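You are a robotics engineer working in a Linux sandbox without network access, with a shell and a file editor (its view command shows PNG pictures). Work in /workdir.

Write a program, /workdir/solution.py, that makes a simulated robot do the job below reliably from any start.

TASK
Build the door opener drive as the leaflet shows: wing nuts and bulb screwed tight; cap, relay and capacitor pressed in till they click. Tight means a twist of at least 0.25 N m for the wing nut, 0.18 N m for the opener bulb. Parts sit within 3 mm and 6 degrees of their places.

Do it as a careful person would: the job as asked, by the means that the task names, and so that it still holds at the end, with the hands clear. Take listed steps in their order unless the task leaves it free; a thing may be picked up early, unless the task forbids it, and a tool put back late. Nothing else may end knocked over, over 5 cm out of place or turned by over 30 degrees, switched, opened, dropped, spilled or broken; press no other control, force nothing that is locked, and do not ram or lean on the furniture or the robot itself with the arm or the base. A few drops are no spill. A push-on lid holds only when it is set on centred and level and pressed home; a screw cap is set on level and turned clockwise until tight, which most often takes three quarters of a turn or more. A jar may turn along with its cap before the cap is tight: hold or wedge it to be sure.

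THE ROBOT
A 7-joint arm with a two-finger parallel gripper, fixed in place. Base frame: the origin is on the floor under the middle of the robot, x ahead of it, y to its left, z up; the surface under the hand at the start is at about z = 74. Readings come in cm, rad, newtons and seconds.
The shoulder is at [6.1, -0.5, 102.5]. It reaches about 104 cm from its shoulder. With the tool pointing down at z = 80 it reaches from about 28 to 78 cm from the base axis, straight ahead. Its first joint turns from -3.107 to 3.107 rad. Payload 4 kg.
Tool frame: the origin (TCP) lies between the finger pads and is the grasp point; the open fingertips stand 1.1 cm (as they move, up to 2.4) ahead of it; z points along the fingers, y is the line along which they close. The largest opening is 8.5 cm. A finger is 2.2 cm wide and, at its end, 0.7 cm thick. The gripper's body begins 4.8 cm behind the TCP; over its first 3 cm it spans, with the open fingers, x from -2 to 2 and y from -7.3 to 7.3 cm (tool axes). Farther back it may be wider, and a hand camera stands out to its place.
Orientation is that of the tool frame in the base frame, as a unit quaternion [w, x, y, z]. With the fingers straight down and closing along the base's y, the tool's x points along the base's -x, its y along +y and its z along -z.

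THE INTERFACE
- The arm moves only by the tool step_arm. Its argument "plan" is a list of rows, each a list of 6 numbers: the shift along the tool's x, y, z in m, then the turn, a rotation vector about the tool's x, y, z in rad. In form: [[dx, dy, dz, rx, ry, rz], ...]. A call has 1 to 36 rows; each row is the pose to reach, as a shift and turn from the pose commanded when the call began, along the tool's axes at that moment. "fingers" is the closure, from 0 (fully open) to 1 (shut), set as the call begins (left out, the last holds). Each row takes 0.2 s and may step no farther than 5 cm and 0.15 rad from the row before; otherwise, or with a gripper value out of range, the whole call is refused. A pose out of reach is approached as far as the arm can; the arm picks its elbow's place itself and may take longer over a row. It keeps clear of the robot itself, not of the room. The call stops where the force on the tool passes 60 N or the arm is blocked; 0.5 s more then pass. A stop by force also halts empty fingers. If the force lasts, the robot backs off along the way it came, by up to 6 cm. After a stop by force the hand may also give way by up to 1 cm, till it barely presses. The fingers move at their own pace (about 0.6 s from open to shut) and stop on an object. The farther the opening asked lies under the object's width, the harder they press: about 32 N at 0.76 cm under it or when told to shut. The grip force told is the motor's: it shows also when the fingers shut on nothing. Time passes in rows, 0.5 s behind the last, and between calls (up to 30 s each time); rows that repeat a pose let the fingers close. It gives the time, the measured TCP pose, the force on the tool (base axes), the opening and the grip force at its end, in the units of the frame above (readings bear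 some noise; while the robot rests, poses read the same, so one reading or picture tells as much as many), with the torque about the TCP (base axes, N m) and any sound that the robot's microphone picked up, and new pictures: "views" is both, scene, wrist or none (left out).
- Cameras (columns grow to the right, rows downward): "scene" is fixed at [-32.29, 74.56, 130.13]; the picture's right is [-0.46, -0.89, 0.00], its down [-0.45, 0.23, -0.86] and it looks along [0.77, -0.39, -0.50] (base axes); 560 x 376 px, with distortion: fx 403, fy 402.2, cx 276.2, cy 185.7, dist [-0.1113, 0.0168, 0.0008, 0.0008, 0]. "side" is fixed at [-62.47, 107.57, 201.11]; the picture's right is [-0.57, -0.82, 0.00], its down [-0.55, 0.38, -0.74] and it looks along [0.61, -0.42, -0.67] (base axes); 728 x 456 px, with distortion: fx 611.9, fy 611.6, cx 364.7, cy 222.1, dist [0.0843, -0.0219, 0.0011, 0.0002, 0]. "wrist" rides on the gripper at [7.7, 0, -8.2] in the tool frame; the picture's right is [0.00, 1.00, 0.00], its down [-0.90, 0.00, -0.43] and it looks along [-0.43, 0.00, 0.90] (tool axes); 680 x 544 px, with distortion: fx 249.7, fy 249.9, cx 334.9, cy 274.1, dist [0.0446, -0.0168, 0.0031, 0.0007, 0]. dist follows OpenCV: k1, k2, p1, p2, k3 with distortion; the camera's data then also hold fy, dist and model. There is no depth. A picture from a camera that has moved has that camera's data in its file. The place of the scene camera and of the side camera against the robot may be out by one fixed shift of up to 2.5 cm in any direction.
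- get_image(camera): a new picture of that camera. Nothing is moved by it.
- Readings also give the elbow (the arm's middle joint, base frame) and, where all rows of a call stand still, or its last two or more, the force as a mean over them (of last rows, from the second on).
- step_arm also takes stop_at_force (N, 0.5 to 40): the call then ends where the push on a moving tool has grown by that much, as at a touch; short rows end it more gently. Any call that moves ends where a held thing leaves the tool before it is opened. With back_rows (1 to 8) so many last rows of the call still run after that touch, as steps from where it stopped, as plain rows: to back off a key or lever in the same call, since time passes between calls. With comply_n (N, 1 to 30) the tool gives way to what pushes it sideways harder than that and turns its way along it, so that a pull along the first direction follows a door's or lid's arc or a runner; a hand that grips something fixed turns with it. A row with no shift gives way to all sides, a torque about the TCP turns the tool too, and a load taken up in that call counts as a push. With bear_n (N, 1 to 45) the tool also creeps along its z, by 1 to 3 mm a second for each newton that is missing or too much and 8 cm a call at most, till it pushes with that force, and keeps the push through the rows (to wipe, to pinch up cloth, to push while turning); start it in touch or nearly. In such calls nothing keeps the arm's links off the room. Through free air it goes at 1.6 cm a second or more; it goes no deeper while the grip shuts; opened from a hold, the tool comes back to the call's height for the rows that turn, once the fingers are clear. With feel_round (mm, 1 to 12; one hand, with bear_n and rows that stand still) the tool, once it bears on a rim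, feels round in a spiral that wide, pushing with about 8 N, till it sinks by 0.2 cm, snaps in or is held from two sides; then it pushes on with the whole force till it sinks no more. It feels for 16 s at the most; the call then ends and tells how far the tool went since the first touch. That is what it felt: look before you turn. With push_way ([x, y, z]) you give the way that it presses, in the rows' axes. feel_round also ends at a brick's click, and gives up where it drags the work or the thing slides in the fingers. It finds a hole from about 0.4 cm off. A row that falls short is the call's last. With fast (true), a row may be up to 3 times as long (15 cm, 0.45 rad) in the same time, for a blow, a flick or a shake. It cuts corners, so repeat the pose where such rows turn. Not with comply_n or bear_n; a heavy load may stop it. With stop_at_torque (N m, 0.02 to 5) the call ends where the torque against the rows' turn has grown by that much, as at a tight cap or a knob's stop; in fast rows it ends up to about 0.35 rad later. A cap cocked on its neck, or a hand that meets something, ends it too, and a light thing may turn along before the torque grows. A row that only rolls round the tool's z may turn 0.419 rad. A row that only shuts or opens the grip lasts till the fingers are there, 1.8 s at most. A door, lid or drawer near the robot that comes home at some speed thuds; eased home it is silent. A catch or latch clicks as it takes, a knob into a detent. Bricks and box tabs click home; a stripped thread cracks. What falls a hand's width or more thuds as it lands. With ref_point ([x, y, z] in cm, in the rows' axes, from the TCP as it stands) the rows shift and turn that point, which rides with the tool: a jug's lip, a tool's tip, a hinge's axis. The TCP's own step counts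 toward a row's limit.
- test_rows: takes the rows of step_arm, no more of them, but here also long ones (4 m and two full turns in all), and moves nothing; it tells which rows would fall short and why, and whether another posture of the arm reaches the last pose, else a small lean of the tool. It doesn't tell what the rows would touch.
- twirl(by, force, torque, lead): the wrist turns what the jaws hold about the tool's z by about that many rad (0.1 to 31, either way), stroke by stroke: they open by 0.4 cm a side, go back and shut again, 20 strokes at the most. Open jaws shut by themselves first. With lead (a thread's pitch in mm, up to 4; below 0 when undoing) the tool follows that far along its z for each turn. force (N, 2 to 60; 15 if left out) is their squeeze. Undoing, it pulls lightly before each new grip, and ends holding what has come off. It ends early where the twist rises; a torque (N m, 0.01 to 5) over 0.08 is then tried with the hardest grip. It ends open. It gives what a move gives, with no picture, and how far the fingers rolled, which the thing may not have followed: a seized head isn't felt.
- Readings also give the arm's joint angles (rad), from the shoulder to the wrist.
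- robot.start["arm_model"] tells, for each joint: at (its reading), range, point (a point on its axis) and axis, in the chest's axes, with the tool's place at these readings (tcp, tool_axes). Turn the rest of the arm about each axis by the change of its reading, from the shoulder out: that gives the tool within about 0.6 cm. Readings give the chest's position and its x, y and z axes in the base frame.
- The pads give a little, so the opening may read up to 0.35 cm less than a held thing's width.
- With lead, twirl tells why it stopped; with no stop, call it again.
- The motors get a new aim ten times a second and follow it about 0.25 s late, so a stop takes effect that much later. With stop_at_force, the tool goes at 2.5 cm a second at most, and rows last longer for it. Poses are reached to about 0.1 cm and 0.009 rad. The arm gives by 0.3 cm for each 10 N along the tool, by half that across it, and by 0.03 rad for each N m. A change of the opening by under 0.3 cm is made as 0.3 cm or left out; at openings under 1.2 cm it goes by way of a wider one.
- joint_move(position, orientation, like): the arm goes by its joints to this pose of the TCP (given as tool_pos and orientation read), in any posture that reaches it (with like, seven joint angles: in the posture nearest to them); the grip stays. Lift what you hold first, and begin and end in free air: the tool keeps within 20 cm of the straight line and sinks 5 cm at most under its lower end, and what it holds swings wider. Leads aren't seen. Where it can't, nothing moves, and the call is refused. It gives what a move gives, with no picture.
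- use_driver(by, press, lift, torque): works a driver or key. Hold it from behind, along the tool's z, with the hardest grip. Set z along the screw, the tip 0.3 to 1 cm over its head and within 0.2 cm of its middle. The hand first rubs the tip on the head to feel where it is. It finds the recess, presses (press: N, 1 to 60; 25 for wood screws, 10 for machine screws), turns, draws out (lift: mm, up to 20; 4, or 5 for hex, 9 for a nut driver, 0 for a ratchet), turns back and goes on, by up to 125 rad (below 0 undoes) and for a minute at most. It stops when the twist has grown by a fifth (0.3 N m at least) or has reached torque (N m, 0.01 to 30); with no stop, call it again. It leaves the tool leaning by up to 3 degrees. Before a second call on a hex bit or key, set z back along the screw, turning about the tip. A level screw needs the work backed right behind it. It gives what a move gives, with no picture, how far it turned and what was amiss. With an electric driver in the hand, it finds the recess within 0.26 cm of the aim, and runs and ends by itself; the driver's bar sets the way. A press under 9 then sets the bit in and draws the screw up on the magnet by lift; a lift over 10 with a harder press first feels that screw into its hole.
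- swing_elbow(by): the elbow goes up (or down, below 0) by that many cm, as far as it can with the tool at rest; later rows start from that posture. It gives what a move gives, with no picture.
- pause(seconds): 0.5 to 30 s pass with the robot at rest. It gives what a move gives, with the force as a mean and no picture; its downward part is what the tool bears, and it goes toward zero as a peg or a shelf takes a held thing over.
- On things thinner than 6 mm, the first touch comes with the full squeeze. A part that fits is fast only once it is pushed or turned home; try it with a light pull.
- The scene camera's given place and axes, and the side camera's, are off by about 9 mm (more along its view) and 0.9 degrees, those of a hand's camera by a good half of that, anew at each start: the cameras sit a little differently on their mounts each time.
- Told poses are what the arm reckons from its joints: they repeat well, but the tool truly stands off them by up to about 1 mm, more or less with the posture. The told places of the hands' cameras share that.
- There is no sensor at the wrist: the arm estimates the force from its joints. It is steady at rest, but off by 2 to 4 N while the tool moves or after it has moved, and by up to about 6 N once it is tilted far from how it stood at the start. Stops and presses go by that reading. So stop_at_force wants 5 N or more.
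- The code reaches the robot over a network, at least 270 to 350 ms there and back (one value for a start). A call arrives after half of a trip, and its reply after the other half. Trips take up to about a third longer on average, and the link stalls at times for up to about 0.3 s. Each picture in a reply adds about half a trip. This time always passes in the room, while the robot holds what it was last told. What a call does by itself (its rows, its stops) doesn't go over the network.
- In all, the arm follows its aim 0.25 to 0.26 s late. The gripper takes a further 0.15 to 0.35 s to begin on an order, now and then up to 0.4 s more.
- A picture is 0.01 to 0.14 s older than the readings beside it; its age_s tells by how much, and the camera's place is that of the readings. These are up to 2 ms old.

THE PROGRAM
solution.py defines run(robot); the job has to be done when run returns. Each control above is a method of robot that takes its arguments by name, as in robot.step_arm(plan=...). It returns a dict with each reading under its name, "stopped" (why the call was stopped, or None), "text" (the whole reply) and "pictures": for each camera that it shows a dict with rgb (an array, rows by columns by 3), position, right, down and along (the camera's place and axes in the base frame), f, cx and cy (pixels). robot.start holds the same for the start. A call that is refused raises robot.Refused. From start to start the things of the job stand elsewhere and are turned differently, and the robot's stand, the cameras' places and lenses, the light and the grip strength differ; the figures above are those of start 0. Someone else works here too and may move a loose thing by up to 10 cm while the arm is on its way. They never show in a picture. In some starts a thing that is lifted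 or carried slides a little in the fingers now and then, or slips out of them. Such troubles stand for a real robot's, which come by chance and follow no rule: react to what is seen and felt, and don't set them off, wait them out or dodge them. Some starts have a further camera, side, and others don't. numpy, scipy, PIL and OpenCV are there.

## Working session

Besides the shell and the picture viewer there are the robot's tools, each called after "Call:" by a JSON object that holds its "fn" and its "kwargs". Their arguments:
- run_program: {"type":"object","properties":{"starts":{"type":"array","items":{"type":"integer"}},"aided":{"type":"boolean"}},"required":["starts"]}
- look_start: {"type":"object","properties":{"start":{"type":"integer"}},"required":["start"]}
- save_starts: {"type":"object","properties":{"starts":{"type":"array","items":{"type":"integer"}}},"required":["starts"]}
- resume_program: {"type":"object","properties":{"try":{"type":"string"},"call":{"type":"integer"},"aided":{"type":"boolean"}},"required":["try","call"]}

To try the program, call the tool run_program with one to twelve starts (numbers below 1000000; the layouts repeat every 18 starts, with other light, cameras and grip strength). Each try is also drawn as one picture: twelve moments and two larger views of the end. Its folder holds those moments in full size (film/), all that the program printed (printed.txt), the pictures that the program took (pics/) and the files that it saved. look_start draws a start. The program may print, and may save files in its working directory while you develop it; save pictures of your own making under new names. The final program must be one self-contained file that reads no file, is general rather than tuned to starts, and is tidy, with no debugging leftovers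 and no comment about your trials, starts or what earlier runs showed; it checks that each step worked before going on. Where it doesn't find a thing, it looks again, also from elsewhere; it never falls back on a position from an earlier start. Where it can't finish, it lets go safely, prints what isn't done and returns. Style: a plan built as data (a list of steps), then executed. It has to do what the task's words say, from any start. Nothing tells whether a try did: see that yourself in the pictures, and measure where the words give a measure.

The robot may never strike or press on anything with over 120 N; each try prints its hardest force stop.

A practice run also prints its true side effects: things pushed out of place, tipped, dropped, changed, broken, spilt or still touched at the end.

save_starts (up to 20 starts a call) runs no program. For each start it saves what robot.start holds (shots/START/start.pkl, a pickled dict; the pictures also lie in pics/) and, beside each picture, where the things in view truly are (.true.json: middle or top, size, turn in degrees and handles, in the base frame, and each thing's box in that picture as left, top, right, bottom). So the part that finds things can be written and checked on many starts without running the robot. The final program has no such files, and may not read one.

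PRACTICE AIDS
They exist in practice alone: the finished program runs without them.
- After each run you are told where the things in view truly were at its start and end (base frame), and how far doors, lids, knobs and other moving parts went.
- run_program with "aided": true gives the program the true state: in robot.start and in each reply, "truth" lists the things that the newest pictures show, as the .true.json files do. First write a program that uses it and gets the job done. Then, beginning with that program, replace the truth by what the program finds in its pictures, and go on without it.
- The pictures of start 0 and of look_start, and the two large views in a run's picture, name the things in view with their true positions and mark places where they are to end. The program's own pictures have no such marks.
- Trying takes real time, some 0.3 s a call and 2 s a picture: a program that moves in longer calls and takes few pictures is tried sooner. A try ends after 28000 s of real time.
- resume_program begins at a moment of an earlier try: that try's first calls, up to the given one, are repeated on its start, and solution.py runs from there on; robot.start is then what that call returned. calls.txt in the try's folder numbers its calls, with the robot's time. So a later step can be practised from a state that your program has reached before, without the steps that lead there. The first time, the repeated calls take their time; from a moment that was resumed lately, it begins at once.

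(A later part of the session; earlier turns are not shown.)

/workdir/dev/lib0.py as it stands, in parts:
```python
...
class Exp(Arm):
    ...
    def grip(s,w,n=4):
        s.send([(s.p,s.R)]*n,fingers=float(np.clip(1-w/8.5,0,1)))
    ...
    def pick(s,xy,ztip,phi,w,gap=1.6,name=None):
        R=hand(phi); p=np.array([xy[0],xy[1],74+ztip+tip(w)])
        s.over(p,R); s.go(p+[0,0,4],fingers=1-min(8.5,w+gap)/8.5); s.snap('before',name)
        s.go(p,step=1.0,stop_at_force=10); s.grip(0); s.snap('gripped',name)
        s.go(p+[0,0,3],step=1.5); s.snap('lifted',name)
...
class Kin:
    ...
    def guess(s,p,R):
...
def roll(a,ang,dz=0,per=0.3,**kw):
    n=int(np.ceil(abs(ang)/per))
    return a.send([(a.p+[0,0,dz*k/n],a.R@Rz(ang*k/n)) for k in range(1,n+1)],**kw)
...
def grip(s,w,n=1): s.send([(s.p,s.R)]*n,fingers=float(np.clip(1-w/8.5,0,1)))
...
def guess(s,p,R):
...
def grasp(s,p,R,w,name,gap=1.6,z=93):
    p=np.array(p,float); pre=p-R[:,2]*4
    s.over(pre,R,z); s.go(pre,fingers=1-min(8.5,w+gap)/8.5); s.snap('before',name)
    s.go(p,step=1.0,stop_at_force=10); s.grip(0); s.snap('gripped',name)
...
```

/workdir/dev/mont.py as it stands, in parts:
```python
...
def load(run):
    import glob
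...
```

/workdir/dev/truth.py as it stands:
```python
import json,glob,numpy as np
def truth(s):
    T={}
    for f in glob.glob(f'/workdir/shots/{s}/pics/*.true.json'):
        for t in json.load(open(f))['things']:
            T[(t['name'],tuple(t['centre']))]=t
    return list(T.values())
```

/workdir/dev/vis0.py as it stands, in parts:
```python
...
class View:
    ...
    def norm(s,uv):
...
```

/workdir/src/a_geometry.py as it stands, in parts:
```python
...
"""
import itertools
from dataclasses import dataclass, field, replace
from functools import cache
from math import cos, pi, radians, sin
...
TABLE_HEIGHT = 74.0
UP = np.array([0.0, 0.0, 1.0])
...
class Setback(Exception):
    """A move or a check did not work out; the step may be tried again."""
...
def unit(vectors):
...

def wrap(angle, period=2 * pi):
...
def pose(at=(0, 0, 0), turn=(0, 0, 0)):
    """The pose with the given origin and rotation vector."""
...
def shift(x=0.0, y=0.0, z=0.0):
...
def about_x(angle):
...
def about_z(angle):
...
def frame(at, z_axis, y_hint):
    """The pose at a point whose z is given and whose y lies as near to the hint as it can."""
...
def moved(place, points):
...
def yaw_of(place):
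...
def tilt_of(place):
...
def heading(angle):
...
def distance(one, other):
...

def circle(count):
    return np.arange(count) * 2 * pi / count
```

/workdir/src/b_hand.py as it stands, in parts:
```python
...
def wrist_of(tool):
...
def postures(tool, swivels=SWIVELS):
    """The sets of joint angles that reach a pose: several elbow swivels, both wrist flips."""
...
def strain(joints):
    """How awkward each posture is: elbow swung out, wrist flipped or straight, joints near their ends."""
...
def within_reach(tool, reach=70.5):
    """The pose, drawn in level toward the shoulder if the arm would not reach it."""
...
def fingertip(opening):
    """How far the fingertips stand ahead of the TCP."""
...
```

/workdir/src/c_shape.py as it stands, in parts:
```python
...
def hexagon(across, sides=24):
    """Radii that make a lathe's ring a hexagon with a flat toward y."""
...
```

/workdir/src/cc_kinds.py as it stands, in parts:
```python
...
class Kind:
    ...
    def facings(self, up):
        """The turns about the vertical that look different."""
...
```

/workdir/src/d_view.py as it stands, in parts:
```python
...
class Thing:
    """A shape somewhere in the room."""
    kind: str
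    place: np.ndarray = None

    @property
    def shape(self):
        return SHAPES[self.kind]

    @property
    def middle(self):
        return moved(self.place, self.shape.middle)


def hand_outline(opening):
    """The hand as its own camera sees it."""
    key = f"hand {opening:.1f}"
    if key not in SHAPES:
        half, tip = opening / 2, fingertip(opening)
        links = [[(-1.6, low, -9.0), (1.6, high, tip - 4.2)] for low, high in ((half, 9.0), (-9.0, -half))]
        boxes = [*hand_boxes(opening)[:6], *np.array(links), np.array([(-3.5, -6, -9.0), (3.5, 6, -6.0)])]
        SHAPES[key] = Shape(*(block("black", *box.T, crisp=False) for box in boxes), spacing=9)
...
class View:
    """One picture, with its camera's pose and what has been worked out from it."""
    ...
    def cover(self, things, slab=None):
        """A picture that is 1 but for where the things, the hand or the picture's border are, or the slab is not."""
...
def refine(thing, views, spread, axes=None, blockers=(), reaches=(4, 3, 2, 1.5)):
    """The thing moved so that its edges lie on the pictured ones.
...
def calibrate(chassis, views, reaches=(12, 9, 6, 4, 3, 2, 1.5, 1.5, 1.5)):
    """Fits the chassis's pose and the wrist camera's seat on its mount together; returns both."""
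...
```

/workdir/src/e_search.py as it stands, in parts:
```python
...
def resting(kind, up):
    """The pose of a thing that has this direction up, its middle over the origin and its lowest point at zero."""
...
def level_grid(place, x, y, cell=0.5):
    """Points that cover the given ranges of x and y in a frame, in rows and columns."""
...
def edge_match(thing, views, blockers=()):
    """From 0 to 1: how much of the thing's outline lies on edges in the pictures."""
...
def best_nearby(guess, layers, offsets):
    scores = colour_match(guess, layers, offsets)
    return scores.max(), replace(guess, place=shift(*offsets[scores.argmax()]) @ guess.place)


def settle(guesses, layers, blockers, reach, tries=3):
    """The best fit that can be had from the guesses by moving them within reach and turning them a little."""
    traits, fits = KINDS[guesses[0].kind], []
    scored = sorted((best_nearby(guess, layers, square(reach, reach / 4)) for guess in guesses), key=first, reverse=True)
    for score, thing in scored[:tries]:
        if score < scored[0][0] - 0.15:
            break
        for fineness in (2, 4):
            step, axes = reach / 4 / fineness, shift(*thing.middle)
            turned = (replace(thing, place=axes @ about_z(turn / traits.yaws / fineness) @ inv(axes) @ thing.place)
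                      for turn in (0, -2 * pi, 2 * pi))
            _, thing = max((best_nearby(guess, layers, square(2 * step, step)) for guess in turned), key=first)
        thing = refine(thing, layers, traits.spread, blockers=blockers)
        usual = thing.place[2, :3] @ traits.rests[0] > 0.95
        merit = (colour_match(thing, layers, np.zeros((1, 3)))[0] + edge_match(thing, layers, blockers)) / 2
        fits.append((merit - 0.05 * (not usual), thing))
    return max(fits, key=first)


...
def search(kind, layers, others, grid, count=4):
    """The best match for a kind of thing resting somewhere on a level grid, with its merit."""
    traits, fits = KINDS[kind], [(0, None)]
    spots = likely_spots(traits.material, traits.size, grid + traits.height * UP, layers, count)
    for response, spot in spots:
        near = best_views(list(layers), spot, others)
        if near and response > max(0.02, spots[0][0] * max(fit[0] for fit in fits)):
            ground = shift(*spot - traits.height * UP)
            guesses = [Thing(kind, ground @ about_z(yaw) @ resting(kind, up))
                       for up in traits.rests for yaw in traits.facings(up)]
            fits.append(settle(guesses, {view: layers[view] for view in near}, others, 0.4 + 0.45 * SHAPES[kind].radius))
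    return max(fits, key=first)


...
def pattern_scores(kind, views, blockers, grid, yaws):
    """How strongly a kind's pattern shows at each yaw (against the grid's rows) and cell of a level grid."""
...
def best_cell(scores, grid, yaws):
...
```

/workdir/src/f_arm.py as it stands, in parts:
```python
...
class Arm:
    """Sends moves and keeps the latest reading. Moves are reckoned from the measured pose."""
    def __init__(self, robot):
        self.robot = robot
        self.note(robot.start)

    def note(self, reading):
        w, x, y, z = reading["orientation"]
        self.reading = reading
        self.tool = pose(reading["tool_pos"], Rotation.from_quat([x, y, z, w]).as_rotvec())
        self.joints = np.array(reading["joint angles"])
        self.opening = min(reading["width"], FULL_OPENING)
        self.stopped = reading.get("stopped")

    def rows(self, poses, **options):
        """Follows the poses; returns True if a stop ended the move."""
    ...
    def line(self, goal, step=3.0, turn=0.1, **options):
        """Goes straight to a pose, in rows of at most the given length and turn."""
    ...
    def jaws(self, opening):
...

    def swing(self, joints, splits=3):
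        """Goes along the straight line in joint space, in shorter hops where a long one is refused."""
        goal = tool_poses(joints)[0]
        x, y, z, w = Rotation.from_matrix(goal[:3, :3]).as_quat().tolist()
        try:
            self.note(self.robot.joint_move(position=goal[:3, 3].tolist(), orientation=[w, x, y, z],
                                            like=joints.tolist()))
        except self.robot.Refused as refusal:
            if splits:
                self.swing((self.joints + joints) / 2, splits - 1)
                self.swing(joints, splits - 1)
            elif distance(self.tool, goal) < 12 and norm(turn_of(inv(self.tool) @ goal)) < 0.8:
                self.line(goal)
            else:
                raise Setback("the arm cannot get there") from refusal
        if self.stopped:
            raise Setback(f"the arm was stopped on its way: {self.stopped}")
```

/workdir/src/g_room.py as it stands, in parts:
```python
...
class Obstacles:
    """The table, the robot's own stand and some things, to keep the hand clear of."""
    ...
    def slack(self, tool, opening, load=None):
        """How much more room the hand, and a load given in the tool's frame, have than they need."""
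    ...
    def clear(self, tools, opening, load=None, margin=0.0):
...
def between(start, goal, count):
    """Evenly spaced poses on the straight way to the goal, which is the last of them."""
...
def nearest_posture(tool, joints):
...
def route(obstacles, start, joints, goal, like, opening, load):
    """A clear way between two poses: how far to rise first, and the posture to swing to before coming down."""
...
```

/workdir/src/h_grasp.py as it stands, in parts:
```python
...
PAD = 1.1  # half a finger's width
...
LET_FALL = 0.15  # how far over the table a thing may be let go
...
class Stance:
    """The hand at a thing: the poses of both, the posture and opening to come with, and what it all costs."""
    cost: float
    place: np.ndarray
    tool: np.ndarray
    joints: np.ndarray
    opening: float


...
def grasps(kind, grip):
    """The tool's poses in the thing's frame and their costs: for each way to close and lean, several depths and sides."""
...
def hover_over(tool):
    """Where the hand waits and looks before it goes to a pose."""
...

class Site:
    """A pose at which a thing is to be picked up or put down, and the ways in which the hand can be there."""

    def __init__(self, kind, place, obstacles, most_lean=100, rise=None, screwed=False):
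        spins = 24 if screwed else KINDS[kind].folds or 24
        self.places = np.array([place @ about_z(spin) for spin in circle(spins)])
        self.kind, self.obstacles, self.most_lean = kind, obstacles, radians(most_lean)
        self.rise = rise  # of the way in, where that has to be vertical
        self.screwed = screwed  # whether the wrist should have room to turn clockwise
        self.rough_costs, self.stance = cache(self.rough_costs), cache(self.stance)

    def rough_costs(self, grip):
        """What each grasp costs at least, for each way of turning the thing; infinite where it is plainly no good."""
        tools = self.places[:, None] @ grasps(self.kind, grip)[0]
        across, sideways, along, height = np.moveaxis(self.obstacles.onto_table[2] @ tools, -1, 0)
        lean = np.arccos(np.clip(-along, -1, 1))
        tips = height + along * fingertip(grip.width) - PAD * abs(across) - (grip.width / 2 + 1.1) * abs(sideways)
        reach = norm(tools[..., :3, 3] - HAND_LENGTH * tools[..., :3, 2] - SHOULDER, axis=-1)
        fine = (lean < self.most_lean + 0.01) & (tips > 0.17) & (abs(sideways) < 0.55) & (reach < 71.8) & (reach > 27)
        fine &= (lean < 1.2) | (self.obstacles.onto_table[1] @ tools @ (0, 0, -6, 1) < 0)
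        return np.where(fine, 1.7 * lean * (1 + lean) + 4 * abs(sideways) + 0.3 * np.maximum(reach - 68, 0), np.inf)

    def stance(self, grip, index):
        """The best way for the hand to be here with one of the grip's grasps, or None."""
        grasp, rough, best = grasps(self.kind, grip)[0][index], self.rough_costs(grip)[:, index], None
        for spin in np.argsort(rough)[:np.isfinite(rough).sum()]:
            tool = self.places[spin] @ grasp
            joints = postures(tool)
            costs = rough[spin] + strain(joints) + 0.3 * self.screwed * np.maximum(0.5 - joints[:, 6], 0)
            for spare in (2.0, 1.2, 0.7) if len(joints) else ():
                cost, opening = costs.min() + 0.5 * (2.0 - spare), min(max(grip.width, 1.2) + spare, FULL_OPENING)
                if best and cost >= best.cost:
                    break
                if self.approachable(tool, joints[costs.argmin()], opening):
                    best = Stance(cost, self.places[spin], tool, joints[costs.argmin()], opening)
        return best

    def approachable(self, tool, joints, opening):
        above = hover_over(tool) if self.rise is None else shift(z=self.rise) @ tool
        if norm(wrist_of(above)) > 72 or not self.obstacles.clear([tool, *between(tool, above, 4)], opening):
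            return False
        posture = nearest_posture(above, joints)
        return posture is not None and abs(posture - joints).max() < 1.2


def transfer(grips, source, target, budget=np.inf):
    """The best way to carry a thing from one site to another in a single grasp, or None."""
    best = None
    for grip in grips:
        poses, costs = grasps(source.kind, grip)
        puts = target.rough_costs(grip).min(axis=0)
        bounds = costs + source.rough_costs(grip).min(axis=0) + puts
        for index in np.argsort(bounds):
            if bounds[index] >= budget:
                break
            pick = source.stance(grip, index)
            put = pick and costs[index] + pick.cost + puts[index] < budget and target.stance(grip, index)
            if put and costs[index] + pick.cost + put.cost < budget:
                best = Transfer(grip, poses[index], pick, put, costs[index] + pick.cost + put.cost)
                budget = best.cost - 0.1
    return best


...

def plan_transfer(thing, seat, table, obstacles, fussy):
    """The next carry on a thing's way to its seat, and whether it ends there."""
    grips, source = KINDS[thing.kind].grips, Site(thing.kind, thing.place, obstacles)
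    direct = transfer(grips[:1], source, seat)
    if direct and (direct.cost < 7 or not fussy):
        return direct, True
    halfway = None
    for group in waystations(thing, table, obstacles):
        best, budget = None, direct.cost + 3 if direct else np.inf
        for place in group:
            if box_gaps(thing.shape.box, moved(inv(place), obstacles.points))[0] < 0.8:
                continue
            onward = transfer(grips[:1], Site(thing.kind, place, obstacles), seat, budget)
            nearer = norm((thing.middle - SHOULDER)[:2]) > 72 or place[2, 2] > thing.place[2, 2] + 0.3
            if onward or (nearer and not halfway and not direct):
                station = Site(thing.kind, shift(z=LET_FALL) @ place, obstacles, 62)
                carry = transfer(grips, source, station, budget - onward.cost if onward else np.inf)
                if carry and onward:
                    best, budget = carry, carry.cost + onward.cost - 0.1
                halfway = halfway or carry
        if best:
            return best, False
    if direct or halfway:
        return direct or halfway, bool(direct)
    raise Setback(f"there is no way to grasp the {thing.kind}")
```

```bash
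cd /workdir; cat dev/t5.py dev/t6.py dev/t9.py dev/t10.py | cut -c1-220; python - <<'E'
import pickle
L=pickle.load(open('/workdir/runs/027_start17/log.pkl','rb')) if 0 else None
E
ls runs | tail -25 | tr '\n' ' '
```

```text
from fit0 import *
L=load(4); m=pickle.load(open('m4.pkl','rb'))
V=[View(l['pictures']['wrist'],m) for l in L]
def top(v,P,size=12,res=0.024,ang=0):
    ex=np.array([np.cos(ang),np.sin(ang),0]); ey=np.array([np.sin(ang),-np.cos(ang),0])
    n=int(size/res); im=v.ortho(np.array(P,float),ex,ey,n,n,res); im=(255*(im/255.)**0.7).astype(np.uint8)
    for k in range(-int(size/2),int(size/2)+1):
        for j in range(-int(size/2),int(size/2)+1):
            cv2.circle(im,(int(round((n-1)/2+k/res)),int(round((n-1)/2+j/res))),2 if k==j==0 else 1,(0,255,0),-1)
    return im
if __name__=='__main__':
    S=[top(V[i],[85.3,26.9,75.9]) for i in (27,28)]+[top(V[i],[62.1,4.1,75.7]) for i in (21,22)]
    S+=[top(V[i],[73.3,10,75.0],ang=np.radians(-6)) for i in (23,24,21)]+[top(V[23],[73.3,10,75.7],ang=np.radians(-6))]
    S+=[top(V[i],[68,22,78],size=12,ang=np.radians(-45)) for i in (5,10,9,28)]
    mont(S,4,'/workdir/pics/a.png')
from truth import *
import cv2
ims=[]
for s in range(18):
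    T=truth(s); im=np.full((330,330,3),255,np.uint8); k=3.3
    P=lambda x,y:(int((75-y)*k),int((100-x)*k))
    for r in (50,60,70,80,90): cv2.circle(im,P(0,0),int(r*k),(220,220,220),1)
    for t in T:
        c=t['centre']; sx,sy,sz=t['size']; a=np.radians(t['yaw'])
        n=t['name']
        if 'board' in n: sy=7*abs(np.sin(np.radians(t['tilt'])))+1
        if 'capac' in n: sx=6.2
        if 'bulb' in n: cv2.circle(im,P(c[0],c[1]),int(3.5*k),(0,150,255),1); continue
        u=np.array([np.cos(a),np.sin(a)]); v=np.array([-u[1],u[0]])
        pts=np.array([P(*(np.array(c[:2])+i*u*sx/2+j*v*sy/2)) for i,j in((1,1),(1,-1),(-1,-1),(-1,1))])
        col={'control board':(0,160,0),'motor capacitor':(0,200,200),'motor relay':(255,0,0),'shaft cap':(0,0,255),'drive shaft':(255,0,255),'flanged bearing':(0,100,180)}.get(n,(0,0,0))
        cv2.polylines(im,[pts],True,col,1)
    cv2.putText(im,str(s),(4,18),0,0.6,(0,0,0),2); ims.append(im)
    print(s,[(t['name'][-5:],t['centre'],round(np.hypot(*t['centre'][:2])),t['yaw'],t['tilt']) for t in T if any(k in t['name'] for k in('bulb','board','capac'))])
M=np.vstack([np.hstack(ims[i*6:i*6+6]) for i in range(3)]); cv2.imwrite('/workdir/pics/a.png',M)
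from vis0 import *
m=pickle.load(open('m4.pkl','rb')); L=load(4); ims=[]; lab=[]
T={17:([57.2,-2.8,74.8],1.8),19:([79.3,-2.5,75.5],3),25:([48.7,9.3,75],2.6),26:([48.7,9.3,75],2.6),29:([37.7,18.6,75],2.6),30:([37.7,18.6,75],2.6),31:([63.9,39.8,74.8],2.6),32:([63.9,39.8,74.8],2.6),33:([43.1,60.5,75],2.
for i,(c,r) in T.items():
    v=View(L[i]['pictures']['wrist'],m); uv=v.proj(np.array(c)); h=r*250/np.linalg.norm(c-v.p)*1.1; k=190/h
    im=cv2.warpAffine(v.rgb,np.array([[k,0,190-k*uv[0]],[0,k,190-k*uv[1]]]),(380,380),flags=cv2.INTER_CUBIC)
    ims.append(np.clip(255*(im/255.)**0.75,0,255).astype(np.uint8)); lab.append(i)
mont(ims,5,'/workdir/pics/a.png',lab)
from truth import *
import pickle
np.set_printoptions(precision=1,suppress=True,linewidth=200)
for s in range(18):
    st=pickle.load(open(f'/workdir/shots/{s}/start.pkl','rb')); T=truth(s)
    a=np.radians(-135 if s in(1,2) else -45); A=np.array([[np.cos(a),-np.sin(a)],[np.sin(a),np.cos(a)]])
    g=lambda n:next((t for t in T if n in t['name']),None)
    c=g('chassis'); sh=g('shaft') if False else g('drive'); br=g('bridge'); lf=g('leaflet')
    f=lambda t:(np.array(t['centre'][:2])@A, t['yaw']) if t else None
    print(s,st['tool_pos'],np.array(st['orientation']),'ch',f(c),'shaft',f(sh),'br',f(br),'leaf',f(lf), np.array(st['arm_model']['point'][1]),st['chest position'])
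018_start5 019_start5 020_start5 021_start5 022_start5 023_start5 025_start1 026_start0 026_start1 026_start2 026_start3 026_start4 026_start5 026_start6 026_start7 026_start8 027_start10 027_start11 027_start12 027_start13 027_start14 027_start15 027_start16 027_start17 027_start9 
```

```bash
cd /workdir; sed -n 95,118p dev/lib0.py | cut -c1-200; sed -n 143,190p dev/lib0.py | cut -c1-200; python - <<'E'
import pickle
L=pickle.load(open('/workdir/runs/027_start17/log.pkl','rb'))
r=L[3]; print({k:(v if k not in('pictures','truth','text') else '...') for k,v in r.items()}); print(r['truth'][:2]); print(r['text'][:700])
E
grep -h -i -m2 "heard" runs/0{1,2}*/calls.txt runs/0{1,2}*/printed.txt | head -8 | cut -c1-250
```

```text
        s.over(p,R); s.go(p+[0,0,4],fingers=1-min(8.5,w+gap)/8.5); s.snap('before',name)
        s.go(p,step=1.0,stop_at_force=10); s.grip(0); s.snap('gripped',name)
        s.go(p+[0,0,3],step=1.5); s.snap('lifted',name)
    def lower(s,z,step=0.15,f=8):
        s.go([s.p[0],s.p[1],z],step=step,stop_at_force=f); s.brief('lowered'); s.extra()
        return s.last['stopped']
    def call(s,name,**kw):
        s.last=getattr(s.r,name)(**kw); s.sync(); s.brief(name); s.extra()
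    def feel(s,n=10,w=4):
        s.call('step_arm',plan=[[0]*6]*4,bear_n=n,feel_round=w)
    def put(a,name,ztip,w,zseat,phi=None,zentry=None,xy=(-1.55,-1.9),zrel=None,clear=97,release=True):
        phi=a.yaw+np.pi/2 if phi is None else phi
        h=ztip+tip(w)
        p=a.ch(*xy,zentry+h+0.4)
        a.over(p,hand(phi),z=clear); a.go(p+[0,0,1]); a.go(p,step=0.5); a.snap('above',name)
        goal=74+(zseat-0.4 if zrel is None else zrel)+h
        a.lower(goal); print('   bottom at',round(a.last['tool_pos'][2]-74-h,2))
        if a.last['tool_pos'][2]-74-h>(zseat if zrel is None else zrel)+0.35:
            a.snap('stuck',name); a.feel(); print('   bottom at',round(a.last['tool_pos'][2]-74-h,2))
            if a.last['tool_pos'][2]>goal: a.lower(goal); print('   bottom at',round(a.last['tool_pos'][2]-74-h,2))
        a.snap('seated',name)
        if release: a.grip(w+1.0); a.go(a.p+[0,0,4],step=1); a.snap('released',name)

class Kin:
    jmove(s,[p[0],p[1],z],R)
Exp.over=over
def roll(a,ang,dz=0,per=0.3,**kw):
    n=int(np.ceil(abs(ang)/per))
    return a.send([(a.p+[0,0,dz*k/n],a.R@Rz(ang*k/n)) for k in range(1,n+1)],**kw)
Exp.roll=roll
def grip(s,w,n=1): s.send([(s.p,s.R)]*n,fingers=float(np.clip(1-w/8.5,0,1)))
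Exp.grip=grip
def pull_in(p,R,d=71.0):
    p=np.array(p,float); w=p-30.95*R[:,2]-SH; h=np.sqrt(d*d-w[2]**2); r=np.hypot(*w[:2])
    if r>h: p[:2]-=w[:2]/r*(r-h)
    return p
def up(s,z): s.go(pull_in([s.p[0],s.p[1],z],s.R))
def over(s,p,R,z=93):
    if s.p[2]<z-0.5: s.up(z)
    jmove(s,pull_in([p[0],p[1],z],R),R)
Exp.up=up; Exp.over=over
def guess(s,p,R):
    w=np.array(p)-30.95*R[:,2]-SH; d=np.linalg.norm(w); a=np.arctan2(w[1],w[0]); L1,L2=42.08,31.43
    c=(d*d-L1*L1-L2*L2)/(2*L1*L2)
    if abs(c)>1: return None
    q4=np.arccos(c); q2=np.arccos(w[2]/d)-np.arctan2(L2*np.sin(q4),L1+L2*c)
    F=(Rz(a)@Ry(q2+q4)).T@R
    q6=np.arccos(np.clip(F[2,2],-1,1)); t=np.arctan2(F[1,2],F[0,2])
    if abs(t)>2.0: t=wrap(t+np.pi); q6=-q6
    G=(Rz(t)@Ry(q6)).T@F
    return np.array([a,q2,0,q4,-t,q6,wrap(np.pi-np.arctan2(G[1,0],G[0,0]))])
Kin.guess=guess
def grasp(s,p,R,w,name,gap=1.6,z=93):
    p=np.array(p,float); pre=p-R[:,2]*4
    s.over(pre,R,z); s.go(pre,fingers=1-min(8.5,w+gap)/8.5); s.snap('before',name)
    s.go(p,step=1.0,stop_at_force=10); s.grip(0); s.snap('gripped',name)
    s.go(pull_in(p+[0,0,3],R,72.5),step=1.5); s.snap('lifted',name)
Exp.grasp=grasp
def press(a,name,f=30,deep=1.5,way=None):
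    a.go(a.p+[0,0,-deep],step=0.1,stop_at_force=f); a.brief('pressed'); a.extra(); a.snap('pressed',name)
Exp.press=press
_jm=jmove
def jmove(a,p,R,depth=0):
    q=a.kin.guess(p,R); q0=np.array(a.last['joint angles'])
    P=np.array([a.kin.fk(q0+(q-q0)*k/20)[0] for k in range(21)]); sink=min(P[0,2],P[-1,2])-P[:,2].min()
    if sink>2 and depth<2:
        pm,Rm=a.kin.fk((q0+q)/2)[:2]; pm[2]=max(P[0,2],P[-1,2]); jmove(a,pull_in(pm,Rm),Rm,depth+1); jmove(a,p,R,depth+1)
    else: _jm(a,p,R)
{'stopped': None, 'text': '...', 'clock': 17.7, 'tool_pos': [63.36, 15.18, 100.86], 'orientation': [-0.028, 0.92, 0.384, 0.069], 'contact_force': [-2.9, 1.5, -0.2], 'mean force': [-3.04, 1.54, -0.17], 'torque': [-0.26, -0.54, -0.09], 'width': 8.51, 'finger_force': 0.1, 'joint angles': [0.215, 0.62, 0.0, 1.121, -0.082, 1.278, 0.595], 'elbow': [30.01, 4.69, 136.71], "joints allow a turn about the tool's z of": [4.014, -2.967], 'chest position': [0.0, -0.01, 102.47], 'chest axes': [[1.0, 0.0, 0.0], [0.0, 1.0, 0.0], [0.0, 0.0, 1.0]], 'truth': '...', 'pictures': '...'}
[{'name': 'flanged bearing', 'centre': [17.2, 57.8, 75.0], 'size': [2.8, 2.8, 2.1], 'yaw': -169.0, 'tilt': 0, 'foot_top_z': [74.0, 76.1]}, {'name': 'flanged bearing', 'centre': [24.9, 56.7, 75.0], 'size': [2.8, 2.8, 2.1], 'yaw': -62.0, 'tilt': 0, 'foot_top_z': [74.0, 76.1]}]
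clock: 17.7
tool_pos: [63.36, 15.18, 100.86]
orientation: [-0.028, 0.92, 0.384, 0.069]
contact_force: [-2.9, 1.5, -0.2]
mean force: [-3.04, 1.54, -0.17]
torque: [-0.26, -0.54, -0.09]
width: 8.51
finger_force: 0.1
joint angles: [0.215, 0.62, 0.0, 1.121, -0.082, 1.278, 0.595]
elbow: [30.01, 4.69, 136.71]
joints allow a turn about the tool's z of: [4.014, -2.967]
chest position: [0.0, -0.01, 102.47]
chest axes: [[1.0, 0.0, 0.0], [0.0, 1.0, 0.0], [0.0, 0.0, 1.0]]
     >> ['heard: snap']
     >> ['heard: snap', "stopped in row 15: the force on the tool changed by as much as was asked; the commanded pose now lies on the row's line, as far along as the tool got"]
     >> ['heard: snap']
```

```bash
cd /workdir; python - <<'E'
p='src/f_arm.py'; s=open(p).read()
s=s.replace('''        self.robot = robot
        self.note(robot.start)
''','''        self.robot = robot
        self.clicks = 0
        self.note(robot.start)
''')
s=s.replace('''        self.stopped = reading.get("stopped")
''','''        self.stopped = reading.get("stopped")
        self.clicks += bool(re.search(r"heard:.*(snap|click)", reading.get("text", "")))
''')
s=s.replace('''    def swing(self''','''    def roll(self, angle, advance=0.0, **options):
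        """Turns about the tool's z, clockwise as the hand sees it, while advancing along it."""
        count = int(abs(angle) / 0.3) + 1
        return self.rows([self.tool @ pose(advance * k / count * UP, angle * k / count * UP)
                          for k in range(1, count + 1)], **options)

    def swing(self''')
open(p,'w').write(s)
p='src/a_geometry.py'; s=open(p).read()
s=s.replace("import itertools\n","import itertools\nimport re\n").replace("dataclass, field, replace","dataclass, replace")
s=s.replace('''def circle(count):''','''def spun_like(place, other, folds=0):
    """The pose spun about its z, freely or by whole folds of a turn, to come nearest to the other."""
    change = inv(place) @ other
    angle = np.arctan2(change[1, 0] - change[0, 1], change[0, 0] + change[1, 1])
    return place @ about_z(angle - wrap(angle, 2 * pi / folds) if folds else angle)


def circle(count):''')
open(p,'w').write(s)

p='src/d_view.py'; s=open(p).read()
s=s.replace('''    place: np.ndarray = None

''','''    place: np.ndarray
    views: tuple = ()  # those in which it was found

''').replace('''        return moved(self.place, self.shape.middle)

''','''        return moved(self.place, self.shape.middle)

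    def carried(self, move):
        return replace(self, place=move @ self.place)

    def turned(self, angle):
        """The thing turned about the vertical through its middle."""
        return self.carried(shift(*self.middle) @ about_z(angle) @ shift(*-self.middle))

''',1)
open(p,'w').write(s)

p='src/e_search.py'; s=open(p).read()
s=s.replace("replace(guess, place=shift(*offsets[scores.argmax()]) @ guess.place)","guess.carried(shift(*offsets[scores.argmax()]))")
s=s.replace('''            step, axes = reach / 4 / fineness, shift(*thing.middle)
            turned = (replace(thing, place=axes @ about_z(turn / traits.yaws / fineness) @ inv(axes) @ thing.place)
                      for turn in (0, -2 * pi, 2 * pi))
''','''            step = reach / 4 / fineness
            turned = (thing.turned(turn / traits.yaws / fineness) for turn in (0, -2 * pi, 2 * pi))
''')
s=s.replace('''        fits.append((merit - 0.05 * (not usual), thing))
    return max(fits, key=first)
''','''        fits.append((merit - 0.05 * (not usual), replace(thing, views=tuple(layers))))
    return max(fits, key=first)


def best_spin(thing, views, blockers):
    """The thing spun about its own z to match best; colours alone tell little about a hexagon."""
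    spun = (replace(thing, place=thing.place @ about_z(spin)) for spin in circle(72)[:72 // KINDS[thing.kind].folds])
    return max(spun, key=lambda guess: edge_match(guess, views, blockers))


def lying_at(kind, ground):
    """The ways in which a kind of thing may rest over a point."""
    traits = KINDS[kind]
    return [Thing(kind, shift(*ground) @ about_z(yaw) @ resting(kind, up))
            for up in traits.rests for yaw in traits.facings(up)]
''')
s=s.replace('''            ground = shift(*spot - traits.height * UP)
            guesses = [Thing(kind, ground @ about_z(yaw) @ resting(kind, up))
                       for up in traits.rests for yaw in traits.facings(up)]
''','''            guesses = lying_at(kind, spot - traits.height * UP)
''')
open(p,'w').write(s)

p='src/h_grasp.py'; s=open(p).read()
a=s.index('class Site'); b=s.index('    def approachable')
s=s[:a]+'''class Site:
    """A pose at which a thing is to be picked up or put down, and the ways in which the hand can be there."""

    def __init__(self, kind, place, obstacles, most_lean=100, rise=None, screwed=False, near=None):
        spins = 24 if screwed else KINDS[kind].folds or 24
        self.places = np.array([place @ about_z(spin) for spin in circle(spins)])
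        self.kind, self.obstacles, self.most_lean = kind, obstacles, radians(most_lean)
        self.rise = rise  # of the way in, where that has to be vertical
        self.screwed = screwed  # whether the wrist should have room to turn clockwise
        self.near = near  # a posture to stay near to
        self.least_costs = cache(lambda grip: self.rough_costs(grip, grasps(kind, grip)[0]).min(axis=0))
        self.stance_of = cache(lambda grip, index: self.stance(grip, grasps(kind, grip)[0][index]))

    def rough_costs(self, grip, poses):
        """What each grasp costs at least, for each way of turning the thing; infinite where it is plainly no good."""
        tools = self.places[:, None] @ poses
        across, sideways, along, height = np.moveaxis(self.obstacles.onto_table[2] @ tools, -1, 0)
        lean = np.arccos(np.clip(-along, -1, 1))
        tips = height + along * fingertip(grip.width) - PAD * abs(across) - (grip.width / 2 + 1.1) * abs(sideways)
        reach = norm(tools[..., :3, 3] - HAND_LENGTH * tools[..., :3, 2] - SHOULDER, axis=-1)
        fine = (lean < self.most_lean + 0.01) & (tips > 0.17) & (abs(sideways) < 0.55) & (reach < 71.8) & (reach > 27)
        fine &= (lean < 1.2) | (self.obstacles.onto_table[1] @ tools @ (0, 0, -6, 1) < 0)
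        return np.where(fine, 1.7 * lean * (1 + lean) + 4 * abs(sideways) + 0.3 * np.maximum(reach - 68, 0), np.inf)

    def stance(self, grip, grasp):
        """The best way for the hand to be here with a grasp, or None."""
        rough, best = self.rough_costs(grip, grasp[None])[:, 0], None
        for spin in np.argsort(rough)[:np.isfinite(rough).sum()]:
            tool = self.places[spin] @ grasp
            joints = postures(tool)
            costs = rough[spin] + strain(joints) + 0.5 * self.screwed * np.maximum(0.6 - joints[:, 6], 0)
            if self.near is not None:
                costs += 0.25 * abs(joints - self.near).sum(axis=1)
            for spare in (2.0, 1.2, 0.7) if len(joints) else ():
                cost, opening = costs.min() + 0.5 * (2.0 - spare), min(max(grip.width, 1.2) + spare, FULL_OPENING)
                if best and cost >= best.cost:
                    break
                if self.approachable(tool, joints[costs.argmin()], opening):
                    best = Stance(cost, self.places[spin], tool, joints[costs.argmin()], opening)
        return best

'''+s[b:]
s=s.replace('''        puts = target.rough_costs(grip).min(axis=0)
        bounds = costs + source.rough_costs(grip).min(axis=0) + puts
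''','''        puts = target.least_costs(grip)
        bounds = costs + source.least_costs(grip) + puts
''').replace("source.stance(grip, index)","source.stance_of(grip, index)").replace("target.stance(grip, index)","target.stance_of(grip, index)")
s=s.replace("def plan_transfer(thing, seat, table, obstacles, fussy):","def plan_transfer(thing, seat, table, obstacles, fussy, near=None):")
s=s.replace("Site(thing.kind, thing.place, obstacles)\n    direct","Site(thing.kind, thing.place, obstacles, near=near)\n    direct")
open(p,'w').write(s)
E
cat > src/i_bench.py <<'E'


# --------------------------------------------------------------------------- knowing where things are

# Pictures to take, in the chassis's frame: the point looked at, the camera's place, and the
# directions (in degrees) in which the picture's top may lie.
OVERVIEWS = [((0, -3), (0, -3, 40), (-90, 90)), ((30, -10), (26, -12, 36), (-90, 90)), ((34, 6), (34, 4, 36), (-90, 90)),
             ((-32, 6), (-32, 4, 36), (-90, 90)), ((-26, -10), (-22, -12, 36), (-90, 90))]
CLOSE_VIEWS = [((0, 0), (0, -14, 25), (-90,)), ((0, 0), (-10, -2, 27), (180,)),
               ((0, 0), (0, 3, 27), (90,)), ((0, 0), (10, -2, 27), (0,))]
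FURTHER_VIEWS = [((x, y), (0.9 * x, y - 8, 34), (90,)) for x, y in ((34, 26), (52, 0), (0, 14), (-34, 26), (-52, 0))]

# What lies about, the most striking first, so that the plainer things are sought among fewer.
INVENTORY = ["board", "gear", "bulb", "capacitor", "relay", "cap", "bearing", "bearing", "bridge", "jig", "stand",
             "sprocket", "nut", "nut", "spacer"]
FOUND = 0.5  # the least merit of a match that is believed


class Bench:
    """What is known about the things on the table, and the moving and looking that it comes from."""

    def __init__(self, arm):
        self.arm = arm
        self.lens = inv(arm.tool) @ View(arm.robot.start["pictures"]["wrist"]).told
        self.mount = np.eye(4)
        self.table = Thing("table", shift(y=-200, z=TABLE_HEIGHT))
        self.chassis = None
        self.loose = []
        self.fitted = {}  # by step, in the chassis's frame
        self.load = None  # in the tool's frame

    def built(self, but=None):
        """The chassis and the parts in it."""
        parts = [Thing("floor", np.eye(4)), *(part for step, part in self.fitted.items() if step != but)]
        return [self.chassis, *(part.carried(self.chassis.place) for part in parts)] if self.chassis else []

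    def things(self, but=None):
        return self.built(but) + [thing for thing in self.loose if thing is not but]

    def held(self):
        return [self.load.carried(self.arm.tool)] if self.load else []

    def obstacles(self, but=None, leeway=0.0):
        return Obstacles(self.table, self.things(but), leeway)

    def travel(self, goal, like):
        """Takes the hand, and what it holds, to a pose and to the posture nearest to the given one."""
        arm, obstacles = self.arm, self.obstacles()
        posture = nearest_posture(goal, like)
        near = posture is not None and abs(posture - arm.joints).max() < 0.5
        if not (near and obstacles.clear(between(arm.tool, goal, 12), arm.opening, self.load, 0.5)):
            top, arrival = route(obstacles, arm.tool, arm.joints, goal, like, arm.opening, self.load)
            if top is not None:
                arm.line(top)
            arm.swing(arrival)
        if arm.line(goal):
            raise Setback(f"the arm was stopped: {arm.stopped}")

    def look(self):
        """A view from where the hand is, with its colours taken against the table's."""
        arm = self.arm
        arm.rows([arm.tool], views="wrist")
        view = View(arm.reading["pictures"]["wrist"], self.mount, Thing(hand_outline(arm.opening), arm.tool))
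        self.balance(view)
        return view

    def balance(self, view):
        bare = view.colours[::4, ::4][view.cover(self.things() + self.held(), self.table)[::4, ::4] > 0]
        if len(bare):
            view.colours -= np.median(bare, axis=0)

    def look_at(self, target, eye, sides=circle(12)):
        """A view of a point from the eye's place, or from as near to it as the arm gets."""
        obstacles, inward = self.obstacles(), unit((SHOULDER - eye) * (1, 1, 0))
        for pull in range(0, 45, 2):
            at, options = eye + pull * inward, []
            for side in sides:
                tool = frame(at, target - at, -heading(side)) @ about_x(-0.35) @ inv(self.lens)
                if norm(wrist_of(tool)) < 70.5 and obstacles.slack(tool, self.arm.opening, self.load) > 2:
                    options += [(strain(joints)[0] + 0.15 * abs(joints - self.arm.joints).sum(), tool, joints)
                                for joints in postures(tool)]
            if options:
                self.travel(*min(options, key=first)[1:])
                return self.look()
        raise Setback("there is no place to look from")

    def tour(self, stations):
        place = self.chassis.place
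        return [self.look_at(moved(place, (*target, 0)), moved(place, eye), yaw_of(place) + np.radians(sides))
                for target, eye, sides in stations]

    def layers(self, views, others):
        return {view: np.dstack([view.colours, view.cover(others, self.table)]) for view in views}

    def find_chassis(self, views):
        """Finds the chassis roughly in the views, then looks at the likeliest places from above."""
        grid, yaws = level_grid(shift(z=TABLE_HEIGHT + 1), (-30, 100), (-95, 95), 1.0), circle(72)[:36]
        scores = sum(np.maximum(pattern_scores("chassis", [view], (), grid, yaws), 0) for view in views)
        for _ in range(6):
            spot = best_cell(scores, grid, yaws)[:3, 3]
            scores[:, norm(grid - spot, axis=2) < 14] = 0
            view = self.look_at(spot, spot + 41 * UP)
            near = level_grid(shift(*spot), (-35, 35), (-35, 35))
            rough = shift(z=-1) @ best_cell(pattern_scores("chassis", [view], (), near, yaws), near, yaws)
            fits = [refine(Thing("chassis", rough @ about_z(turn)), [view], FLAT, reaches=(9, 6, 4, 3, 2)) for turn in (0, pi)]
            merit, chassis = max(((edge_match(fit, [view]), fit) for fit in fits), key=first)
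            note("chassis", merit, [edge_match(fit, [view]) for fit in fits])
            if merit > 0.35:
                self.chassis = chassis
                return
        raise Setback("the chassis cannot be found")

    def find_furniture(self, kind, views, grid, yaws):
        rough = best_cell(pattern_scores(kind, views, self.things(), grid, yaws), grid, yaws)
        thing = refine(Thing(kind, rough), views, FLAT, blockers=[self.chassis], reaches=(8, 5, 3, 2))
        note(kind, edge_match(thing, views, [self.chassis]))
        return thing

    def survey(self):
        """Finds the chassis, calibrates the camera on it, and finds all else round it."""
        hand = Thing(hand_outline(self.arm.opening), self.arm.tool)
        self.find_chassis([View(picture, hand=hand) for picture in self.arm.robot.start["pictures"].values()])
        self.table = Thing("table", self.chassis.place @ shift(y=-20))
        overviews, close_views = self.tour(OVERVIEWS), self.tour(CLOSE_VIEWS)
        views = overviews + close_views
        self.chassis, self.mount = calibrate(self.chassis, views)
        self.table = self.find_furniture("table", overviews, level_grid(self.chassis.place, (-100, 100), (-45, 45)),
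                                         np.radians(np.arange(-12, 13, 2)))
        self.loose = [self.find_furniture("leaflet", overviews, level_grid(self.table.place, (-62, 62), (2, 72)),
                                          np.radians(np.arange(-45, 46, 2.5)))]
        missing = self.find(INVENTORY, views)
        if missing:
            self.find(missing, views + self.tour(FURTHER_VIEWS))

    def find(self, kinds, views):
        """Searches the views for things of the given kinds on the table; returns the kinds that are not there."""
        grid, layers, missing = level_grid(self.table.place, (-62, 62), (1, 60)), self.layers(views, self.things()), []
        for kind in kinds:
            merit, thing = search(kind, layers, self.things(), grid)
            note("find", kind, merit, thing)
            if merit < FOUND:
                missing.append(kind)
                continue
            found = [thing, Thing("shaft", thing.place @ shift(z=0.5))] if kind == "stand" else [thing]
            self.loose += found
            for view, layer in layers.items():
                layer[..., 3] *= view.cover(found)
        return missing

    def find_again(self, kind, spot):
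        """Looks for a thing that has gone from a spot: first round that spot, then all over the table."""
        ground = np.array([*spot[:2], TABLE_HEIGHT])
        aside = self.table.place[:3, 0]
        views = [self.look_at(ground, ground + 30 * UP + 7 * way * aside) for way in (-1, 1)]
        for stations in ((), OVERVIEWS, CLOSE_VIEWS + FURTHER_VIEWS):
            views += self.tour(stations)
            if not self.find([kind], views):
                return self.loose[-1]
        raise Setback(f"the {kind} cannot be found")

    def sight(self, thing):
        """Looks at a loose thing from close by; returns it as it is now, or None if it has gone."""
        view, others, traits = self.look(), self.things(thing), KINDS[thing.kind]
        self.loose.remove(thing)
        if thing.kind == "shaft" and tilt_of(thing.place) < 0.3:
            seen = refine(best_spin(thing, [view], others), [view], STANDING, thing.place, others)
            merit = edge_match(seen, [view], others)
        else:
            guesses = [thing, *lying_at(thing.kind, (*thing.middle[:2], self.table.place[2, 3]))]
            merit, seen = settle(guesses[:1], self.layers([view], others), others, 1.2)
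            if traits.spread == FLAT or merit < FOUND:
                merit, seen = max((merit + 0.02, seen), settle(guesses, self.layers([view], others), others, 1.6), key=first)
            elif norm(seen.middle - thing.middle) < 0.8:
                seen = refine(thing, [view, *thing.views], traits.spread, blockers=others)
        note("sight", thing.kind, merit, seen, view)
        if merit < FOUND:
            return None
        if traits.folds in (3, 6):
            seen = best_spin(seen, [view], others)
        self.loose.append(refine(seen, [view], FLAT, blockers=others, reaches=(2, 1.5)))
        note("sighted", thing.kind, merit, self.loose[-1])
        return self.loose[-1]

    def sight_chassis(self, view):
        """Corrects the chassis's pose from a view; finds it anew and raises a setback if it has gone."""
        blockers = self.built()[2:] + self.held()
        chassis = refine(self.chassis, [view], FLAT, blockers=blockers)
        merit = edge_match(chassis, [view], blockers)
        note("chassis", merit, (inv(self.chassis.place) @ chassis.place)[:2, 3], np.degrees(yaw_of(inv(self.chassis.place) @ chassis.place)))
        if merit < 0.3:
            spot = self.chassis.place[:3, 3]
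            self.find_chassis([self.look_at(spot, spot + 41 * UP)])
            raise Setback("the chassis has been moved")
        self.chassis = chassis

    def sight_load(self, view, grip):
        """Corrects the pose of the thing in the fingers from a view."""
        thing, tool = self.held()[0], self.arm.tool
        axes = tool @ shift(z=fingertip(grip.width) - 0.5)
        seen = refine(thing, [view], IN_HAND, axes)
        note("load", edge_match(seen, [view]), seen, view, inv(axes) @ seen.place @ inv(thing.place) @ axes)
        self.load = seen.carried(inv(tool))
E
cat > src/j_builder.py <<'E'


# ---------------------------------------------------------------------------------------- building

TOUCH = 8  # N; a rise in force that tells of contact
ATTEMPTS = 8
ON_SHAFT = ("gear", "spacer", "bridge", "bearing", "sprocket", "cap")


class Builder:
    """Carries out the steps of the plan."""

    def __init__(self, robot):
        self.arm = Arm(robot)
        self.bench = Bench(self.arm)
        self.grip = None  # by which the load is held
        self.last_seen = None  # where the part in work was last known to be

    def seat(self, step, leeway=0.0):
        place = self.bench.chassis.place @ shift(*step.spot, step.set_down)
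        return Site(step.kind, place, self.bench.obstacles(step, leeway), step.lean + 60 * leeway,
                    step.entry - step.set_down + 2.5, isinstance(step.fastening, Screw))

    def plan(self, part, step, fussy, near=None):
        """The next carry for a part; the hand may brush against other things where there is no other way."""
        bench = self.bench
        for leeway in (0.0, 0.25, 0.5):
            obstacles = bench.obstacles(part, leeway)
            seat = Site(step.kind, bench.chassis.place @ shift(*step.spot, step.set_down), obstacles, step.lean,
                        step.entry - step.set_down + 2.5, isinstance(step.fastening, Screw))
            with suppress(Setback):
                return plan_transfer(part, seat, bench.table, obstacles, fussy, near)
        raise Setback(f"there is no way to grasp the {part.kind}")

    def part_for(self, step):
        """The handiest loose part for a step."""
        parts = [thing for thing in self.bench.loose if thing.kind == step.kind]
        if not parts:
            return self.bench.find_again(step.kind, self.last_seen)
        return min(parts, key=lambda part: norm(part.middle - SHOULDER))

    def take(self, part, step, fussy):
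        """Picks a part up; returns the carry that the grasp was chosen for, and whether it ends at the seat."""
        arm, bench = self.arm, self.bench
        carry, direct = self.plan(part, step, fussy)
        for look in range(3):
            arm.jaws(carry.pick.opening)
            bench.travel(hover_over(carry.pick.tool), carry.pick.joints)
            self.last_seen = part.middle
            part = bench.sight(part)
            if not part:
                raise Setback(f"the {step.kind} is no longer where it was")
            carry, direct = self.plan(part, step, fussy, arm.joints)
            if abs(carry.pick.joints - arm.joints).max() < 0.7 and distance(hover_over(carry.pick.tool), arm.tool) < 3:
                break
        note("carry", carry, direct)
        arm.jaws(carry.pick.opening)
        bench.travel(hover_over(carry.pick.tool), carry.pick.joints)
        if arm.line(carry.pick.tool, 0.5, stop_at_force=TOUCH + 2) and distance(arm.tool, carry.pick.tool) > 0.35:
            raise Setback(f"the fingers met something on their way to the {step.kind}")
        arm.jaws(0)
        note("width", arm.opening, carry.grip.width)
        if not -0.35 < arm.opening - carry.grip.width < 0.35:
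            raise Setback(f"the fingers closed to {arm.opening:.2f} cm, which is not the {step.kind}'s width")
        bench.loose.remove(part)
        bench.load, self.grip = Thing(part.kind, inv(arm.tool) @ carry.pick.place), carry.grip
        arm.line(within_reach(shift(z=6) @ arm.tool, 72), 1.2)
        self.check_hold()
        return carry, direct

    def check_hold(self):
        self.last_seen = self.bench.held()[0].middle
        if self.arm.opening < max(self.grip.width - 0.6, 0.2):
            raise Setback(f"the {self.bench.load.kind} has slipped out of the fingers")

    def let_go(self, opening, way_out):
        """Opens the fingers and draws the hand away; returns the thing as it was left."""
        thing, self.bench.load = self.bench.held()[0], None
        self.arm.jaws(opening)
        self.arm.line(way_out, 1.2)
        return thing

    def put_down(self, stance):
        """Sets the load down on the table."""
        arm, bench = self.arm, self.bench
        bench.travel(shift(z=4) @ stance.tool, stance.joints)
        self.check_hold()
        arm.line(stance.tool, 0.25, stop_at_force=TOUCH)
        self.let_go(stance.opening, hover_over(arm.tool))
        bench.loose.append(Thing(self.kind_of(stance), shift(z=-LET_FALL) @ stance.place))

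    def fetch(self, step):
        """Gets the step's part into the fingers the way that it is fitted, if need be by way of the table."""
        part = self.part_for(step)
        for carries in range(5):
            carry, direct = self.take(part, step, fussy=not carries)
            if direct:
                return
            part = self.put_down(carry.put)
        raise Setback(f"the {step.kind} cannot be brought into the right grasp")

    def aim(self, step):
        """Brings the load over its seat and measures both; returns the hand's stance for setting it in."""
        arm, bench = self.arm, self.bench
        for look in range(3):
            stances = (self.seat(step, leeway).stance(self.grip, inv(bench.load.place)) for leeway in (0.05, 0.25, 0.5))
            stance = next(filter(None, stances), None)
            if not stance:
                raise Setback(f"the {step.kind} cannot be set in as it is held")
            above = shift(z=step.entry - step.set_down + 1.8) @ stance.tool
            bench.travel(above, stance.joints)
            self.check_hold()
            view = bench.look()
            bench.sight_load(view, self.grip)
            bench.sight_chassis(view)
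            place = spun_like(bench.chassis.place @ shift(*step.spot, step.set_down), stance.place, self.folds(step))
            stance = replace(stance, place=place, tool=place @ inv(bench.load.place))
            if norm((stance.tool - above)[:2, 3]) < 0.5:
                break
        return stance

    def folds(self, step):
        return 0 if isinstance(step.fastening, Screw) else KINDS[step.kind].folds

    def set_in(self, step):
        """Lowers the load into its seat, feeling for the way where it gets stuck."""
        arm, bench = self.arm, self.bench
        stance = self.aim(step)
        goal, lead_in = stance.tool, step.entry - step.set_down
        arm.line(shift(z=lead_in + 0.5) @ goal, 0.7)
        short = lambda: arm.tool[2, 3] - goal[2, 3]
        for attempt in range(3):
            arm.line(shift(z=short() - max(short() + 0.3, 0.1)) @ (arm.tool if attempt else shift(z=short()) @ goal), 0.2, stop_at_force=TOUCH)
            note("lowered", short(), arm.stopped, arm.reading["contact_force"])
            if short() < 0.35:
                return stance
            arm.rows([arm.tool] * 4, bear_n=10, feel_round=4)
            note("felt", short(), (arm.tool - goal)[:2, 3], arm.stopped)
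        raise Setback(f"the {step.kind} does not go into its seat")
E
```

```text
(no output)
```

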